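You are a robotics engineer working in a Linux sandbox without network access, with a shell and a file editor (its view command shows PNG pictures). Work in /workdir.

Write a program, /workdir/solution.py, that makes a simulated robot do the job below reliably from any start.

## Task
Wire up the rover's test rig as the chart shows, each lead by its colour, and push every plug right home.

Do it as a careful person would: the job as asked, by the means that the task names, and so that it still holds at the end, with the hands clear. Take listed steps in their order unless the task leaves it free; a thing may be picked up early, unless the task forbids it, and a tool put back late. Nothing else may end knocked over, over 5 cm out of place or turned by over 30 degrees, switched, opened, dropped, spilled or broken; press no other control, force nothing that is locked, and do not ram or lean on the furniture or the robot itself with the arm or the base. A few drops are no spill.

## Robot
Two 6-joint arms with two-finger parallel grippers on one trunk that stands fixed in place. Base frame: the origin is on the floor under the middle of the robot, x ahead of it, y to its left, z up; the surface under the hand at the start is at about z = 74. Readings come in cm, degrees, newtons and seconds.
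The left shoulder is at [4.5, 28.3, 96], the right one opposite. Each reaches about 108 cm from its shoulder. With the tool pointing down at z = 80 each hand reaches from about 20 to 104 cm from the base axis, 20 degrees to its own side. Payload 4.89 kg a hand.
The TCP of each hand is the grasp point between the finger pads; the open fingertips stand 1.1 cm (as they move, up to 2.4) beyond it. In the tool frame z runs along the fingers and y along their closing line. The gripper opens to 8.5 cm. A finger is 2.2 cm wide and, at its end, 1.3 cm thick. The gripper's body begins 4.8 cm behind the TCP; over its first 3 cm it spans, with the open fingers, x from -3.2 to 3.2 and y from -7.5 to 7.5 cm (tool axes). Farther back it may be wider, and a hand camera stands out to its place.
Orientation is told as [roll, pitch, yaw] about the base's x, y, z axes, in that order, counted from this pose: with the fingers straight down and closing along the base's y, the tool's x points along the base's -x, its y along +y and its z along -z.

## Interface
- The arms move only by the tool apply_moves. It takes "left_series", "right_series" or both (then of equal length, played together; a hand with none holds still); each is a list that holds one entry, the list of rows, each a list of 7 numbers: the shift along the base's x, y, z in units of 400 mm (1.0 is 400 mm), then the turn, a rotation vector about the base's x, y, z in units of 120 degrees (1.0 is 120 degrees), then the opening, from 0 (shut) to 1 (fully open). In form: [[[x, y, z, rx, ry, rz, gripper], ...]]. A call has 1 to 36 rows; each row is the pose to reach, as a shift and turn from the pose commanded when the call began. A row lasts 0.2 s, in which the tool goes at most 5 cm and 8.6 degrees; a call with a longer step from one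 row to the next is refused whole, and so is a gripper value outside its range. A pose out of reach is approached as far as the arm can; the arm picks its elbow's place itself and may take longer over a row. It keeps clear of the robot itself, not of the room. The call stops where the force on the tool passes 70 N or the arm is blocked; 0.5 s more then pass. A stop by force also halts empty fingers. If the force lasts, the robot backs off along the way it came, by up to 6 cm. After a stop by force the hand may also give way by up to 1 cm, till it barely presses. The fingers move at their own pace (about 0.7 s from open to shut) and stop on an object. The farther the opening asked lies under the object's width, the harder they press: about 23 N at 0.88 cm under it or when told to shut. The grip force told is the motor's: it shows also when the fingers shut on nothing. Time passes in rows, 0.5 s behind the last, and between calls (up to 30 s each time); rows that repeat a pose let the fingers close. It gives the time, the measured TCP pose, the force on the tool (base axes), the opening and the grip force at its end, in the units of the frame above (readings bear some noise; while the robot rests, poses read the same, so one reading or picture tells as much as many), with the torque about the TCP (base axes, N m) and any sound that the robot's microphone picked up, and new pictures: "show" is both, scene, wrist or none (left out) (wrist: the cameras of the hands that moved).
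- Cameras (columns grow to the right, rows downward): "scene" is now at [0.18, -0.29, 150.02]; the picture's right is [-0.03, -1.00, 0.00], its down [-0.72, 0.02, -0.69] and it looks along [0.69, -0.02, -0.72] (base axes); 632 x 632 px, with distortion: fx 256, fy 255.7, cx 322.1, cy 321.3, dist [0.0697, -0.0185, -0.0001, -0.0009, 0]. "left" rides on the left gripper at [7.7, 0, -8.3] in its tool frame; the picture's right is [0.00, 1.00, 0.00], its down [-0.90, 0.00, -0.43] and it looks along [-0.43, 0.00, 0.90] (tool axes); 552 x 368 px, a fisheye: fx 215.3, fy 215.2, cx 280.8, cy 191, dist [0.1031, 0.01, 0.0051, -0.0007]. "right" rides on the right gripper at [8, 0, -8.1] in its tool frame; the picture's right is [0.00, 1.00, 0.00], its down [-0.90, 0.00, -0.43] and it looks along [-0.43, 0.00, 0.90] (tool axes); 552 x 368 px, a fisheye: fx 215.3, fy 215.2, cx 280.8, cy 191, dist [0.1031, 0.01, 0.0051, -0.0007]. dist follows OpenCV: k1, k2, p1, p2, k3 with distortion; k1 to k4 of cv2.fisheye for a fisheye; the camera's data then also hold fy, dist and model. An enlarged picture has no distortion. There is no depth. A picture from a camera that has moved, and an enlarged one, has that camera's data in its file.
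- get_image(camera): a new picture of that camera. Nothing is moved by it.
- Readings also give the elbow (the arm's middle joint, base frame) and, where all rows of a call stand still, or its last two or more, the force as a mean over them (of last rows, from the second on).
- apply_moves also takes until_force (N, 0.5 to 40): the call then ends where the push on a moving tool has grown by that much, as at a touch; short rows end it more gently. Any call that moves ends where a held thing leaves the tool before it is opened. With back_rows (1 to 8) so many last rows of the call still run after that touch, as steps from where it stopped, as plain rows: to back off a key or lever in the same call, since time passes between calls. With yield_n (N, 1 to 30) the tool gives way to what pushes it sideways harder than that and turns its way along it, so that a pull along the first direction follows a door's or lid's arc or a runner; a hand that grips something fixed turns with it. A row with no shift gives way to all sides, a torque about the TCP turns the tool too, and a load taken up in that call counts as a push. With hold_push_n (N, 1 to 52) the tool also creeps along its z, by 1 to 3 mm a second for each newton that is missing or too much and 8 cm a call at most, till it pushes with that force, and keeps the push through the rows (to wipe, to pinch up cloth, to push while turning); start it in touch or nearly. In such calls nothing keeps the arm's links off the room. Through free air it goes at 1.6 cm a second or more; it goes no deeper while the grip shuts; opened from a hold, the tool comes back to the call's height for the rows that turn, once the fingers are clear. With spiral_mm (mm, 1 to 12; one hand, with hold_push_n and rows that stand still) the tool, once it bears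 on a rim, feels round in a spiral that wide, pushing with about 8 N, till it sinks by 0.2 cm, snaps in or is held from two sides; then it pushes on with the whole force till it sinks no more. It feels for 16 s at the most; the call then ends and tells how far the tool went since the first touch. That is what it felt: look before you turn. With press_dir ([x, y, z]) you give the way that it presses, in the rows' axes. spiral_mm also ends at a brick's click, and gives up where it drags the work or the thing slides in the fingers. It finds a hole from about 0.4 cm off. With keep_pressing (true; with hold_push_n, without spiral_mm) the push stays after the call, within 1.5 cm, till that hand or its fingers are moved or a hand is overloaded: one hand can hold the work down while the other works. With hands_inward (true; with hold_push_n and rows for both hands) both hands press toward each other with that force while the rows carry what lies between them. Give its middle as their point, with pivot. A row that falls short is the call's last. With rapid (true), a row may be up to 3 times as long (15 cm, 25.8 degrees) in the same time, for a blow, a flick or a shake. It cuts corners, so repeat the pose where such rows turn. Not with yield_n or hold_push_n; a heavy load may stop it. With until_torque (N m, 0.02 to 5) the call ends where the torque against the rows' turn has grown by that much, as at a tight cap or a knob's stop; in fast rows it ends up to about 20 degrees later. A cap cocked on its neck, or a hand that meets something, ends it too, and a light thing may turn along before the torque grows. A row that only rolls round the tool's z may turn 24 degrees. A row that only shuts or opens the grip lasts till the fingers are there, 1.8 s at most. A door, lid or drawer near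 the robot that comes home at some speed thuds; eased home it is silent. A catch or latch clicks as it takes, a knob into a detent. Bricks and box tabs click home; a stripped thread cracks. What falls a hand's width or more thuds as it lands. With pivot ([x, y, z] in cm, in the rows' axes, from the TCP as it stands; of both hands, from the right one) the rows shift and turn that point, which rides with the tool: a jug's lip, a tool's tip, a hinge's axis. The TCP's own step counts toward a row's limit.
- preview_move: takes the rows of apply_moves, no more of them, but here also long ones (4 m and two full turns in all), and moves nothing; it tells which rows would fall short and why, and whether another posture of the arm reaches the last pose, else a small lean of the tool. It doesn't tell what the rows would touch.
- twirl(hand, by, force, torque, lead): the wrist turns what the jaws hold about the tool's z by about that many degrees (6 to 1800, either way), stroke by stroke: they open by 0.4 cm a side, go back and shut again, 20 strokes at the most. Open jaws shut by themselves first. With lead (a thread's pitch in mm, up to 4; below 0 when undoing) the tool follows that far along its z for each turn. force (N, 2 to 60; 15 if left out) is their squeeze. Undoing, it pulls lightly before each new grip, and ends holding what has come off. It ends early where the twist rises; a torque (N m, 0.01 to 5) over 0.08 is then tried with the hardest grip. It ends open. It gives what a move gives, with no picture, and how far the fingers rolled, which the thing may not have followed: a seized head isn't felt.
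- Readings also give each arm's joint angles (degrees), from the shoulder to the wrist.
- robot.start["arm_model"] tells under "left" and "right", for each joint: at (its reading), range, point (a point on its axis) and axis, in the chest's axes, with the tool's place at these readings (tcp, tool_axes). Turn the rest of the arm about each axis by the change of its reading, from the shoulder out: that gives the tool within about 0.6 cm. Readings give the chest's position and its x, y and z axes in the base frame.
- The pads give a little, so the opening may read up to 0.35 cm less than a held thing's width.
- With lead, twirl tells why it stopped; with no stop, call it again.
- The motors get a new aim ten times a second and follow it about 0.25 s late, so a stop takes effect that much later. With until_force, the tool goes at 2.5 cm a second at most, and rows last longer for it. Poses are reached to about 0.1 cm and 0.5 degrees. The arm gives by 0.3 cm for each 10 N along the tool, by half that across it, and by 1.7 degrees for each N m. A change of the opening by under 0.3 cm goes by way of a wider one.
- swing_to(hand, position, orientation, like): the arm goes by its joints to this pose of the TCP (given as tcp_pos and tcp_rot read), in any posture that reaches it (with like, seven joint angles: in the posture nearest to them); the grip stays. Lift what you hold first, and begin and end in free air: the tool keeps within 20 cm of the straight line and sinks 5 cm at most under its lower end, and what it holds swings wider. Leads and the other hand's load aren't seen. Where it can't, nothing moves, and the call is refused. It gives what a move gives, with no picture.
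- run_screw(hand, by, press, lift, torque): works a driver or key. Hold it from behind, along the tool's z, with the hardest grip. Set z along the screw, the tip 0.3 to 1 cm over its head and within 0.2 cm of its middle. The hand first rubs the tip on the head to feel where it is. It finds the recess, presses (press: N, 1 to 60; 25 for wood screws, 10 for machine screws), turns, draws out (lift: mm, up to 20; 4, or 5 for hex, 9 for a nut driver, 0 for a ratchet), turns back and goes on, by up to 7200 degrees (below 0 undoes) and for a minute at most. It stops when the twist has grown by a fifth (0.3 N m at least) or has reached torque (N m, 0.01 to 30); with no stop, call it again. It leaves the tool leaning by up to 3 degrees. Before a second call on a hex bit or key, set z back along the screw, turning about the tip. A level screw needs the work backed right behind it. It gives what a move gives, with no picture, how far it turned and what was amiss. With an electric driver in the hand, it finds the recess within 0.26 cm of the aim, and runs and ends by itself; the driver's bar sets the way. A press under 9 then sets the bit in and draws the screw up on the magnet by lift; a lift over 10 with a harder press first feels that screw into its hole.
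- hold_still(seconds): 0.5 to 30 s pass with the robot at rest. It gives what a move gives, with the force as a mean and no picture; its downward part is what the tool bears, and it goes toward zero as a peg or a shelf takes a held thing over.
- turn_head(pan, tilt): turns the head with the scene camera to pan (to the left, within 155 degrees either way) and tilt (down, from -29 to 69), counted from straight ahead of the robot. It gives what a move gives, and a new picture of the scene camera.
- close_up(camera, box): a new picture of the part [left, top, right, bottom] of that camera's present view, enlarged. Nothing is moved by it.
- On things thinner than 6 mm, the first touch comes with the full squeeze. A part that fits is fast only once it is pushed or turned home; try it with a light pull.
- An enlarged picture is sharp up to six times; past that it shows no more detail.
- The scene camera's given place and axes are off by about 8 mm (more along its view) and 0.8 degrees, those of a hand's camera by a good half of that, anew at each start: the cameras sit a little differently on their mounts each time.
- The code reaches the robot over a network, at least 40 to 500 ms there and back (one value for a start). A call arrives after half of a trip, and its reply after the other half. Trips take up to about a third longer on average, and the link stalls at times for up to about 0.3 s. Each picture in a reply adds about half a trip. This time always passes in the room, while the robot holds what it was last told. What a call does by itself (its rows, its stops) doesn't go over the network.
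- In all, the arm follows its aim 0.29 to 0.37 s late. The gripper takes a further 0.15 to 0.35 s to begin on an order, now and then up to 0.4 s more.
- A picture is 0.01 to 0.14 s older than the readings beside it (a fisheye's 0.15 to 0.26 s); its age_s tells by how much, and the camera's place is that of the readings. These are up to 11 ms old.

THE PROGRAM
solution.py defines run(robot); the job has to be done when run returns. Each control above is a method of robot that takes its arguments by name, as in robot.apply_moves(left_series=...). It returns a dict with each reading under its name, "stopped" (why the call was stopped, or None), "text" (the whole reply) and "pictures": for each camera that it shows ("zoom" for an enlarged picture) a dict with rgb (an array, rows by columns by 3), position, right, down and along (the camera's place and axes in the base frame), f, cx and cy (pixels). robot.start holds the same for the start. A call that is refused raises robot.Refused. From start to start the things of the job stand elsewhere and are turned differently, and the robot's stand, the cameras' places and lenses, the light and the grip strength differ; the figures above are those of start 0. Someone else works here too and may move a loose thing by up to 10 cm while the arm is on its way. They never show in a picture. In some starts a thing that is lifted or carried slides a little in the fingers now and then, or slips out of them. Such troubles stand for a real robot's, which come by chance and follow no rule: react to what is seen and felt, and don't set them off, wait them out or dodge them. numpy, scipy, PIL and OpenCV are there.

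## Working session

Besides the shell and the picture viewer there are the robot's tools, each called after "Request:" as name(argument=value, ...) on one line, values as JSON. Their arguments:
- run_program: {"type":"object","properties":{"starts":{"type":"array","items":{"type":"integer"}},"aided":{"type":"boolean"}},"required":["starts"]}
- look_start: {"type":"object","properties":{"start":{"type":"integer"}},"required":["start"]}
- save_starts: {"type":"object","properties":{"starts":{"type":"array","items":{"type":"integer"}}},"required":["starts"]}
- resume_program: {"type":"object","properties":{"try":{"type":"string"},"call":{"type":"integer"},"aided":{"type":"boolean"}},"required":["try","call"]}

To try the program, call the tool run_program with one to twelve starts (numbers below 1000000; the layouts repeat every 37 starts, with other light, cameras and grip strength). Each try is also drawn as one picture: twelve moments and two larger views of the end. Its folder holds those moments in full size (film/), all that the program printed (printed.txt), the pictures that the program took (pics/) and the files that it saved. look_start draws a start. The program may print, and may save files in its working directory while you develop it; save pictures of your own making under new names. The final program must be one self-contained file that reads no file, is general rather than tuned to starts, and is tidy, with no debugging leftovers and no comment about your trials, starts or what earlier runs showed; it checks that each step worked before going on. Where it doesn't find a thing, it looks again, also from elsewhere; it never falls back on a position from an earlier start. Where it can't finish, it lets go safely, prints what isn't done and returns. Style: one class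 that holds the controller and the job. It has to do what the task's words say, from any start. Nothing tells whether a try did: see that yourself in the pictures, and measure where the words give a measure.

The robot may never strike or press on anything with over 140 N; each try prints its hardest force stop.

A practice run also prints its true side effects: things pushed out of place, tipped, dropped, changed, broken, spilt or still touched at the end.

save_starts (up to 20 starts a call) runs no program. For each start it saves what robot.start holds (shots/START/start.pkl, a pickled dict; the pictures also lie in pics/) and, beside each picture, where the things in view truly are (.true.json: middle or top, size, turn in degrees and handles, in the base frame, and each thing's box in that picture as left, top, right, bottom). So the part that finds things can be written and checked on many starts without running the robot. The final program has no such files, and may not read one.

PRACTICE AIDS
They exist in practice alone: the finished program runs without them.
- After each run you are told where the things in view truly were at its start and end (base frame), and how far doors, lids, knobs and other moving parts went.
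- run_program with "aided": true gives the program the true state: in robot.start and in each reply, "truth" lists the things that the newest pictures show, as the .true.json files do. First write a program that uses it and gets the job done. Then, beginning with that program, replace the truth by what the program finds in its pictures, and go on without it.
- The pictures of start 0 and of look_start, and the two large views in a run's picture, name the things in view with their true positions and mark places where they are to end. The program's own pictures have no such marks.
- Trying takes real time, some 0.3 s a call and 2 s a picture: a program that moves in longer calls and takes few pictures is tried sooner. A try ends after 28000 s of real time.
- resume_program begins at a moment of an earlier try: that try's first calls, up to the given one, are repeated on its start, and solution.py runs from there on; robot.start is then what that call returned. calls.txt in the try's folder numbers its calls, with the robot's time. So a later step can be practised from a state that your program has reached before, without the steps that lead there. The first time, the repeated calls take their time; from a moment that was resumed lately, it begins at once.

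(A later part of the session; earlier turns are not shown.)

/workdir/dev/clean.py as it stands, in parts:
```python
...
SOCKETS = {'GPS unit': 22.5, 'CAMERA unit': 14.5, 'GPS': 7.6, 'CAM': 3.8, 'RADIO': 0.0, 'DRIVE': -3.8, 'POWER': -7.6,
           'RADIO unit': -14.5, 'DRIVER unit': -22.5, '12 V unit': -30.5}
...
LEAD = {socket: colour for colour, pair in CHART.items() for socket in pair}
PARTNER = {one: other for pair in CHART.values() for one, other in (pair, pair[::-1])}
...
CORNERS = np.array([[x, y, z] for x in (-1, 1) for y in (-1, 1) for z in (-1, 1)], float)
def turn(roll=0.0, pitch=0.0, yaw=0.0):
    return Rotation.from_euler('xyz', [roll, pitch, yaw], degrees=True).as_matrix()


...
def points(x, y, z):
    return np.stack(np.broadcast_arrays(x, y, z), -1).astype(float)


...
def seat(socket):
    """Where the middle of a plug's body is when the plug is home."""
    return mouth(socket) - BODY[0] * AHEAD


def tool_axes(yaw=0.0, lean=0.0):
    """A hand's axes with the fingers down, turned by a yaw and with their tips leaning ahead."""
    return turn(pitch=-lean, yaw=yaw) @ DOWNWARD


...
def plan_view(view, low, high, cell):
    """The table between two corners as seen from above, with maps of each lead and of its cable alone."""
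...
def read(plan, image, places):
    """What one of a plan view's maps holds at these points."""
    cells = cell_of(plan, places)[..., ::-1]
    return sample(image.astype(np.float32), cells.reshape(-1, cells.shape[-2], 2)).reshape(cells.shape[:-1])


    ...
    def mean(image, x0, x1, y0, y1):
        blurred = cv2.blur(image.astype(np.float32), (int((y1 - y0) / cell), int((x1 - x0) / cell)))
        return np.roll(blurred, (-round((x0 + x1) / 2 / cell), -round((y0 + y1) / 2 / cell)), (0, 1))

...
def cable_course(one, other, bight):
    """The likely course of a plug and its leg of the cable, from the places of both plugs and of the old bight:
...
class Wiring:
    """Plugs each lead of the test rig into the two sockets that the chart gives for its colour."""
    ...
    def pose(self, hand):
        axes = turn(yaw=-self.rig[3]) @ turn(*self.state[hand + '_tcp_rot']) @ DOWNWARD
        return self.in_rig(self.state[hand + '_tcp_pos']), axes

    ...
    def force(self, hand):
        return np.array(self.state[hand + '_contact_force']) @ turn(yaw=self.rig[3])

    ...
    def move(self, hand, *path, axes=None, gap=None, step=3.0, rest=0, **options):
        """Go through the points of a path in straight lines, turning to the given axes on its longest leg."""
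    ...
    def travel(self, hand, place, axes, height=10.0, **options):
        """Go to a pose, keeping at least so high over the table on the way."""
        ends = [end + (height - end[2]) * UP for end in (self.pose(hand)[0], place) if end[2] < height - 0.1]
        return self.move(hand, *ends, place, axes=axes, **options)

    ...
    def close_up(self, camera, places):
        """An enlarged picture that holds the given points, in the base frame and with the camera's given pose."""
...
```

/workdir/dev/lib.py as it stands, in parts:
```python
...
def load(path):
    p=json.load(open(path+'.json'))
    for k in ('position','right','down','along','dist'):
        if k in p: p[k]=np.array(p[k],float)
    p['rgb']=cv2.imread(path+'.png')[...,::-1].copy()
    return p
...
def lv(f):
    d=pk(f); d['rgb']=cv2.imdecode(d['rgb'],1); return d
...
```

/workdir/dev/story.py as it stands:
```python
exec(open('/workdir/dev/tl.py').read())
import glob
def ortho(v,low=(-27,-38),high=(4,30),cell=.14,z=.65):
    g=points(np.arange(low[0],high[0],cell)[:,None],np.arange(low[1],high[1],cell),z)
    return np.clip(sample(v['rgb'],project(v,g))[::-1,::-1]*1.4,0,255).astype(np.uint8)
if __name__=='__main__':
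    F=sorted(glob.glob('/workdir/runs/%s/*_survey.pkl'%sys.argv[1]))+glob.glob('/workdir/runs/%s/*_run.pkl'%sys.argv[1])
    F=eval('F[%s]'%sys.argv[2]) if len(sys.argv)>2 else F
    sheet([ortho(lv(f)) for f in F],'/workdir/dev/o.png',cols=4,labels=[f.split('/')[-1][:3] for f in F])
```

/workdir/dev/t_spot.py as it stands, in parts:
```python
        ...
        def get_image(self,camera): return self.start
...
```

```bash
cd /workdir/dev; cat clean.py > ../solution.py; cat >> ../solution.py <<'E'


def run(robot):
    from PIL import Image
    np.set_printoptions(precision=2,suppress=True)
    robot.start['pictures']={c:robot.get_image(camera=c)['pictures'][c] for c in ('left','right','scene')}
    w=Wiring(robot); w.rig=np.array([79.5,-3.5,74,0.]); w.grip['right']=5/8.5
    def snap(n):
        p,A=w.pose('right'); print(n,p,w.force('right'))
        for c in ('right','scene','left'):
            Image.fromarray(w.close_up(c,p+CORNERS*[5,5,4] if c!='right' else p+np.array([[-4,-5,-2],[3,5,3],[-4,5,-2],[3,-5,3]])@A.T)['rgb']).save('x%s_%s.png'%(n,c))
    p,A=w.pose('right')
    axes=turn(-50,0,0)@tool_axes(-90)
    axes=turn(roll=-65)@tool_axes(-90)
    off,own=w.eye['left']; ahead=(own@axes.T)[2]
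    w.travel('left',p-22*ahead-axes@off,axes,height=18,rest=2)
    snap(0)
    w.move('right',gap=8.5,rest=2); snap(1)
E
grep -n "arm_model\|chest" clean.py | head -3; head -3 ../runs/012_start12/log.txt | cut -c1-120
```

```text
450:        axis = np.add(self.robot.start['arm_model'][hand]['point'][0], self.robot.start['chest position'])
  50 c30 sight scene True 10 [79.44 -3.42 74.01  0.13] {left:[-0.08 -0.02 -0.29  0.04  0.57  0.05] right:[-0.17  0.2   0
  50 c31    pic 1 survey
  50 c31 survey 0 (r[-10.25 -25.  ] y-18 s0.81 r[-12.12 -30.38] y-15 s0.82 y[-12.5  -12.38] y21 s0.77 y[-10.25 -17.38] y
```

Request:
resume_program(try="012_start12", call=344)

```text
start 12: the program ran to its end; ended at 651 s after 11 calls; force stops 3, the hardest at 96 N; side effects: none; picture: runs/013_start12/film.png
truly, at the start (base frame, cm): white lead middle [57.0, -2.4, 74.3]; white plug middle [66.4, 6.5, 74.6], turned -59.0 degrees; white plug middle [68.8, 1.5, 74.6], turned -61.0 degrees; blue lead middle [54.5, 19.7, 74.3]; blue plug middle [67.2, 20.2, 74.6], turned -100.0 degrees; blue plug middle [66.2, 14.6, 74.6], turned -100.0 degrees; yellow lead middle [56.8, -23.6, 74.4]; yellow plug middle [67.1, -15.8, 74.6], turned -68.0 degrees; yellow plug middle [69.3, -20.8, 74.6], turned -70.0 degrees; green lead middle [60.1, -9.5, 74.4]; green plug middle [72.0, -4.0, 74.6], turned -73.0 degrees; green plug middle [72.8, -9.5, 74.6], turned -80.0 degrees; red lead middle [56.3, -27.5, 74.5]; red plug middle [69.1, -28.4, 74.6], turned -106.0 degrees; red plug middle [67.3, -33.8, 74.6], turned -102.0 degrees
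truly, at the end (base frame, cm): white lead middle [65.9, 10.7, 75.4]; white plug middle [77.9, 19.0, 76.8], turned -90.0 degrees; white plug middle [77.6, 4.4, 76.7], turned -97.0 degrees; blue lead middle [65.8, 6.3, 75.0]; blue plug middle [77.9, 11.1, 76.8], turned -91.0 degrees; blue plug middle [77.8, 0.2, 76.6], turned -87.0 degrees; yellow lead middle [62.0, -19.3, 74.4]; yellow plug middle [62.7, -4.5, 74.7], turned -42.0 degrees; yellow plug middle [71.1, -12.3, 74.6], turned -33.0 degrees; green lead middle [61.4, -8.6, 74.3]; green plug middle [73.9, -1.7, 74.6], turned -63.0 degrees; green plug middle [72.8, -8.5, 74.6], turned -71.0 degrees; red lead middle [66.0, -27.1, 75.0]; red plug middle [77.2, -28.0, 74.6], turned -117.0 degrees; red plug middle [78.0, -33.9, 76.8], turned -91.0 degrees; wiring chart middle [104.9, -7.5, 87.3], turned -90.0 degrees
0 [-18.95 -17.55  11.74] [0.1 0.3 0.3]
1 [-18.96 -17.54  11.75] [-0.1  0.7 -0.1]
```

```bash
cd /workdir; python3 dev/acts.py 012_start2 0:24 | cut -c1-250; python3 dev/story.py 012_start2 0:24
```

```text
1 (12 V unit) r[-11.62 -26.75] y24 s0.80 {} hov{white:[0.11 0. 0. ]} {} pT1.82 <F8.90 STOP> HOME
5 (DRIVE) g[-9.25 -4.38] y-24 s0.77 {} hov{} {} pT1.80 HOME
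9 (POWER RADIO) r[-14. -21.62] y24 s0.81 {POWER:0.47} hov{yellow:[0.61 0.55 1.9 ] white:[0.14 0. 0. ]} {RADIO unit:0.82} tow=False FETCH RADIO unit POWER False hov{} {} pT1.81 spot [-11.5 -26.5]
12 (RADIO) y[-8.12 -15.12] y9 s0.76 {} hov{} {} pT1.80 HOME
16 (RADIO unit) y[-12. -27.25] y-42 s0.74 {} hov{} {} pT1.80 HOME
20 (POWER) r[-13.38 -19.5 ] y51 s0.82 {} hov{white:[0.26 0. 0. ]} {GPS:0.12} pT1.81 <F8.40 STOP> HOME
24 (CAM CAMERA unit) b[-9.75 16.62] y6 s0.84 {CAM:0.58} hov{} {} pT1.81 spot [-16. 22.]
26 (GPS unit) w[-5.88 10. ] y-15 s0.78 {CAMERA unit:0.41} hov{} {} pT1.82 HOME
30 (GPS) w[-7.25 4.5 ] y-24 s0.80 {CAMERA unit:0.33} hov{} {} pT1.80 HOME
34 (CAMERA unit) b[-14.12 22.12] y0 s0.72 {} hov{blue:[0. 0.79 0.63] white:[0.15 0. 0.13]} {unseen:0.16} pF4.97
37 (CAMERA unit) b[-14.12 22.12] y0 s0.71 {} hov{blue:[0. 0.53 0.43] white:[0.13 0. 0.06]} {} pF4.98 pT0.25 spot [-18.82 26.65] tow=True
40 (CAM) b[-13.88 22. ] y-3 s0.84 {} hov{white:[0. 0.96 2.4 ]} {GPS unit:0.22} pT1.79 <F8.80 STOP> HOME
44 (CAMERA unit) b[-16.12 24.25] y87 s0.86 {} hov{white:[1.5 0. 0. ]} {GPS unit:1.00} tow=False UNPLUG GPS unit CAMERA unit pT1.79 <F30 pop> spot [-7. 19.]
46 (GPS unit) w[-6.25 19.38] y9 s0.76 {CAMERA unit:0.35} hov{} {} pT1.77 HOME
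50 (CAMERA unit) b[-15.62 20.75] y99 s0.86 {} hov{white:[1.31 0. 0. ]} {GPS unit:1.00} tow=False UNPLUG GPS unit CAMERA unit pT1.78 <F30 pop> spot [-12. 27.5]
52 (GPS unit) w[-10.38 28. ] y36 s0.81 {} hov{white:[0.37 0. 0. ]} {GPS:0.34} pT1.77 HOME
56 (CAMERA unit) b[-20.75 20.12] y114 s0.88 {} hov{white:[0.5 0. 0. ]} {GPS unit:0.59} tow=False UNPLUG GPS unit CAMERA unit pT1.82 <F30 pop> spot [-7. 18.5]
58 (GPS unit) w[-6.5 18.5] y-3 s0.77 {CAMERA unit:0.25} hov{} {} pT1.82 <F8.90 STOP> HOME
62 (CAMERA unit) b[-17.62 20. ] y102 s0.87 {} hov{white:[0.29 0. 0. ]} {GPS unit:0.18} pT1.78 spot [-10. 14.5]
64 (CAMERA unit) b[-9.62 14.62] y84 s0.88 {} hov{white:[1. 0. 0.]} {GPS:1.00} tow=False UNPLUG GPS CAMERA unit pT1.80 <F30 pop> spot [-7. 7.5]
66 (GPS) w[-6.12 7.38] y-24 s0.78 {} hov{} {} pT1.82 HOME
70 (CAMERA unit) b[-10.5 13.88] y90 s0.88 {} hov{white:[0.76 0. 0. ]} {GPS:1.00} tow=False UNPLUG GPS CAMERA unit pT1.79 <F30 pop> spot [-7. 7.5]
72 (GPS) w[-5.75 7.25] y-24 s0.80 {CAMERA unit:0.19} hov{} {} pT1.80 HOME
76 (CAMERA unit) b[-11. 13.12] y96 s0.88 {} hov{white:[0.36 0. 0. ]} {GPS:0.33} pT1.84 spot [-7. 17.5]
```

View /workdir/dev/o.png

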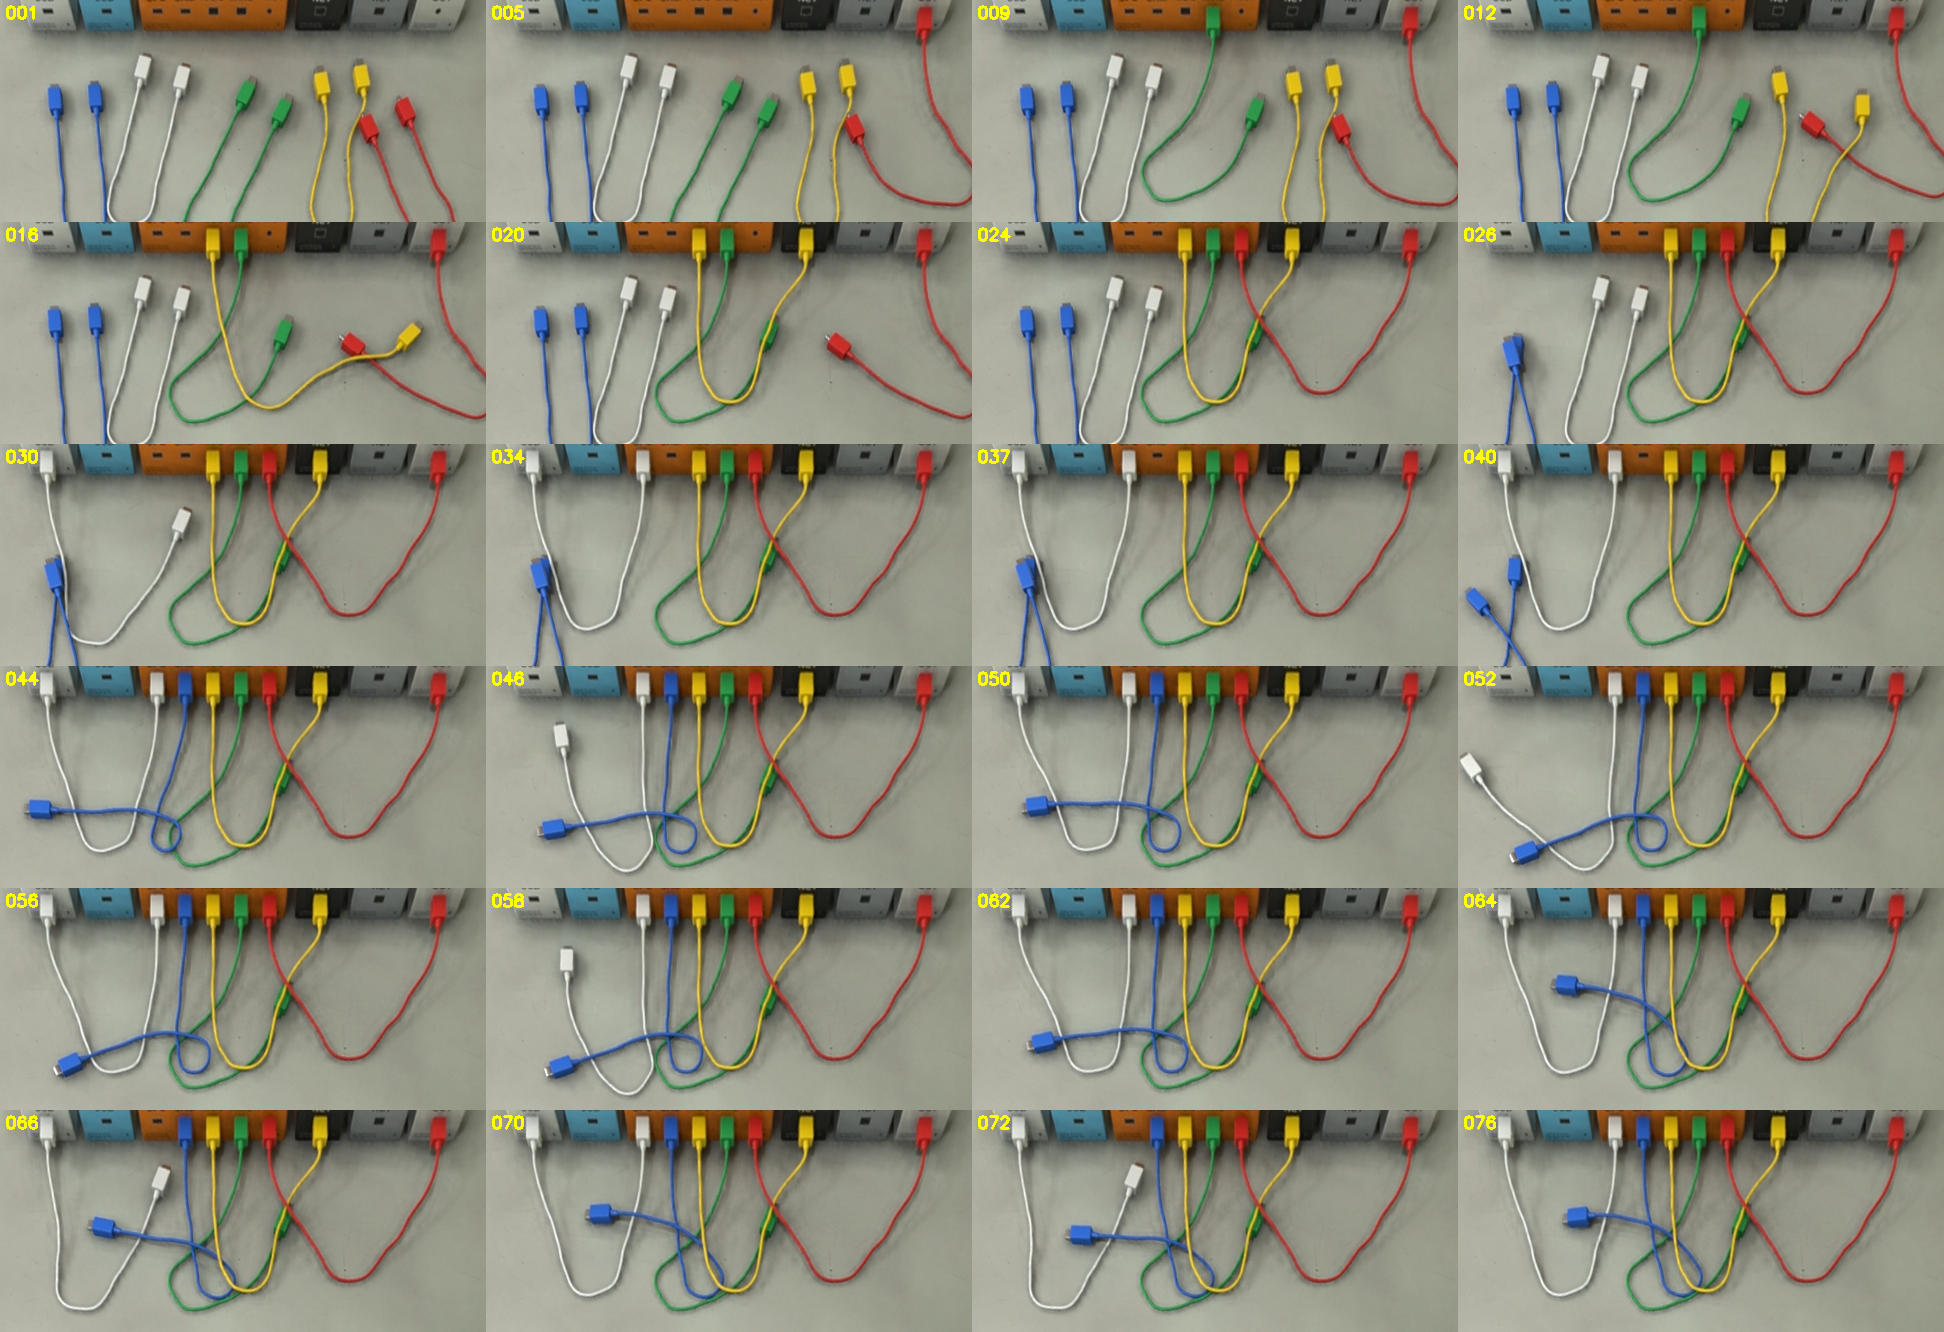

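```bash
cd /workdir/dev; cat > t12.py <<'E'
exec(open('/workdir/dev/tl.py').read())
import glob,pickle,os
C=pickle.load(open('cache12.pkl','rb')) if os.path.exists('cache12.pkl') else {}
for d in sorted(glob.glob('/workdir/runs/01[0-9]*')):
    for f in sorted(glob.glob(d+'/*_survey.pkl'))[:16]:
        if f in C: continue
        v=lv(f); T=plan_view(v,(-33,-48),(0,40),.125)
        b={}
        for colour,cable in T['cable'].items():
            w=cable*np.exp(-T['grid'][...,0]/4)*(cable>.6)+1e-9; b[colour]=np.average(T['grid'][...,1],weights=w)
        legs={}
        for s in v['seated']:
            own=cv2.blur(T['tint'][LEAD[s]],(3,3)); hid=np.max([t for c,t in T['tint'].items() if c!=LEAD[s]],0); im=np.maximum(own,.4*hid)
            Q=[(0,[(np.array([-4,SOCKETS[s],2.9]),0)])]; bends=np.arange(-12,13,2)
            for k in range(34):
                N=[]
                for sc,c in Q:
                    p,y=c[-1]; an=np.radians(y+bends); e=points(p[0]-.5*np.cos(an),p[1]-.5*np.sin(an),.2+2.7*(.5+.5*np.cos(np.pi*min(1,k/22))))
                    g=read(T,im,e)-(bends/25)**2
                    N+=[(sc+a,c+[(q,y+bb)]) for a,q,bb in zip(g,e,bends)]
                Q=sorted(N,key=lambda t:-t[0])[:20]
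            legs[s]=(Q[0][0]/34,np.array([p for p,y in Q[0][1]]))
        C[f]=dict(bight=b,seated=v['seated'],plugs=v['plugs'],legs=legs)
pickle.dump(C,open('cache12.pkl','wb')); print(len(C))
E
time python3 t12.py
cat > t13.py <<'E'
exec(open('/workdir/dev/tl.py').read())
import pickle
C=pickle.load(open('cache12.pkl','rb')); F=sorted(C); D=[]
for fa,fb in zip(F,F[1:]):
    a,b=C[fa],C[fb]; new=b['seated']-a['seated']
    if fa.split('/')[-2]!=fb.split('/')[-2] or len(new)!=1 or len(a['plugs'])!=10 or len(b['plugs'])!=10: continue
    s=new.pop(); c=LEAD[s]; I=[k for k,p in enumerate(a['plugs']) if p['colour']==c]
    k=min(I,key=lambda k:np.linalg.norm(b['plugs'][k]['place']-seat(s))); j=[i for i in I if i!=k][0]
    D.append(dict(f=fa,s=s,first=PARTNER[s] not in a['seated'],A=a['plugs'][k],P=a['plugs'][j],P2=b['plugs'][j],bight=a['bight'][c],bight2=b['bight'][c],leg=b['legs'][s]))
G=[d for d in D if d['leg'][0]>.55]; print(len(D),len(G))
for first in (True,False,None):
  print('first',first)
  for x in (-6,-8,-10,-12,-14,-16):
    X=[];Y=[];O=[]
    for d in G:
        if first is not None and d['first']!=first: continue
        L=d['leg'][1]; ys=SOCKETS[d['s']]
        if L[:,0].min()>x: continue
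        Y.append(np.interp(-x,np.maximum.accumulate(-L[:,0]),L[:,1])-ys); X.append([d['bight']-ys,d['P']['place'][1]-ys,d['A']['place'][1]-ys])
        c=cable_course(seat(d['s']),d['P']['place'],d['bight'])[0]; O.append(np.interp(-x,-c[:,0],c[:,1])-ys)
    X=np.array(X);Y=np.array(Y); w=np.linalg.lstsq(X,Y,rcond=None)[0]; r=Y-X@w
    w2=np.linalg.lstsq(X[:,:2],Y,rcond=None)[0]
    print(x,len(Y),w,'res %.2f max %.1f'%(r.std(),abs(r).max()),'| two',w2,'%.2f'%(Y-X[:,:2]@w2).std(),'| old %.2f'%np.sqrt(np.mean((Y-O)**2)))
R=[]
for d in D:
    if d['first']:
        mv=seat(d['s'])-d['A']['place']; sg=np.sign(d['P']['place'][1]-d['A']['place'][1]); pm=d['P2']['place']-d['P']['place']
        R.append([mv[0],mv[1]*sg,abs(d['P']['place'][1]-d['A']['place'][1]),pm[0],pm[1]*sg,(d['P2']['yaw']-d['P']['yaw'])*sg])
R=np.array(R); R=R[np.argsort(R[:,1])]; print('fwd toward apart | pfwd pside pyaw'); print(R.round(0).astype(int).T)
E
python3 t13.py
```

```text
258
154 147
first True
-6 86 [ 0.02 -0.01 -0.  ] res 0.10 max 0.5 | two [ 0.01 -0.01] 0.10 | old 0.13
-8 86 [ 0.06 -0.03  0.  ] res 0.39 max 1.6 | two [ 0.06 -0.03] 0.39 | old 0.48
-10 86 [ 0.14 -0.09  0.01] res 0.87 max 2.8 | two [ 0.14 -0.09] 0.87 | old 1.09
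-12 86 [ 0.25 -0.17  0.01] res 1.47 max 4.4 | two [ 0.26 -0.17] 1.47 | old 1.90
-14 86 [ 0.35 -0.27  0.05] res 2.13 max 5.5 | two [ 0.38 -0.26] 2.14 | old 2.88
-16 86 [ 0.45 -0.37  0.09] res 2.69 max 6.6 | two [ 0.5  -0.36] 2.71 | old 3.83
first False
-6 61 [ 0.01  0.   -0.01] res 0.16 max 0.7 | two [0.   0.01] 0.17 | old 0.18
-8 61 [ 0.05  0.01 -0.01] res 0.71 max 4.3 | two [0.03 0.02] 0.71 | old 0.73
-10 61 [ 0.06  0.06 -0.  ] res 1.02 max 5.2 | two [0.06 0.06] 1.02 | old 1.14
-12 61 [0.08 0.11 0.01] res 1.20 max 4.8 | two [0.09 0.1 ] 1.20 | old 1.53
-14 61 [0.1  0.15 0.02] res 1.30 max 4.2 | two [0.12 0.14] 1.30 | old 1.59
-16 61 [0.11 0.19 0.02] res 1.40 max 4.3 | two [0.14 0.17] 1.40 | old 1.45
first None
-6 147 [ 0.02 -0.   -0.01] res 0.14 max 0.7 | two [ 0.01 -0.  ] 0.14 | old 0.15
-8 147 [ 0.08 -0.02 -0.03] res 0.58 max 4.4 | two [ 0.05 -0.01] 0.60 | old 0.60
-10 147 [ 0.17 -0.05 -0.06] res 1.06 max 5.2 | two [ 0.12 -0.03] 1.12 | old 1.11
-12 147 [ 0.3  -0.09 -0.1 ] res 1.64 max 4.8 | two [ 0.21 -0.06] 1.75 | old 1.76
-14 147 [ 0.42 -0.15 -0.14] res 2.27 max 6.0 | two [ 0.3  -0.11] 2.41 | old 2.43
-16 147 [ 0.53 -0.2  -0.17] res 2.84 max 7.3 | two [ 0.39 -0.15] 3.01 | old 3.07
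fwd toward apart | pfwd pside pyaw
[[  5  12  13   7   9  14   8   6   6   6  11   7   4   4   8   9  10   9  20   6  11   4   4  10   4  11   6   5   4  11   7   7   6   8  15  16   4   4   6  14  16  10   3   1   5   5  15  12   9
   17  17   8  12  12   7  11   4   8   8   4   4  13   7   3  13   6   5   4   7   6   9   9   8   6   6  10  10   6   4   6   8   7   5  13   5   6  11  14   7   6   6]
 [-20 -18 -18 -18 -18 -17 -17 -17 -16 -16 -16 -15 -15 -15 -14 -14 -14 -14 -14 -14 -13 -13 -13 -13 -13 -13 -12 -12 -11 -11 -11 -11 -10 -10  -8  -8  -8  -5  -5  -5  -5  -4  -3  -3  -2  -2  -1  -1  -1
   -1  -1  -1   0   0   0   0   0   0   0   1   1   1   1   1   1   2   2   2   2   2   2   2   2   2   3   3   3   3   3   4   4   4   5   5   7   9   9  11  13  13  13]
 [  6   5   5   5   5   6   5   5   6   5   5  11   5   5   5   7   6   5   3   6   5   5   5   4   5   5   5   4   5   5   6   6   5   5   6   6   6   6   9   5   5   5   6   6   5   5   5   5  15
    5   5   5   5   5   6   5   6   6   6   5   5   5   6   4   6   5   6   6   5   5  13   4   5   5  23   6   6  22   7   5   5   7  10   9  21   5   6   5   6  24   6]
 [  0   0   2   1   1   1   1   2   0   0   0  -1   0   0   0   1   0   1   2   0   0   0   0   0   0   3   0   2   0   0   5   0   1   0   1   1   0   0   0   1   1   0   0   0   0   0   1   0   0
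    5   0   0   0   0   0   4   0   0   0   0   0   0   0   1   0   0   0   0   0   2   0   0   0   0   0   3   3   0   2   3   2   0   0   5   0   1   8   7   4   0   2]
 [  0   0  -3   0   0   0   0   1   0   0   0   1   0   0   0   1   0   0   1   0   0   0   0   0   0   0   0   0   0   0   1   0   1   0   1   1   0   0   0   1   1   0   0   0   0   0   3   0   0
   -3   0   0   1   0   0   1   0   0   0   0   0   0   0   1   0   0   0   0   0   2   0   0   0   0   0   3   3   0   1   2   0   0   0   2   0   1   5  -3   1   0   1]
 [ 43  45  45  59  52  55  67  24  36  42  19  43  18  19  17  33  33  50  62  23  22   0  -2  24   8  61   5  -7  11  27  44  -8   4  28  45  45  21   0  -9  22  29   1  -1   4  -4  -4  45   8   1
  -12  -4  -4 -16  -7   0   6  -8  -1  -2  -1  -1  -1  -5  -6   2  -8  -8  -3  -6  -5   4 -11  -8  -9  16  -1   1  -4   1 -11 -18  -8   1   1   0 -28 -18   4 -53  -8 -54]]
real	6m25.647s
user	6m2.150s
sys	0m2.282s
```

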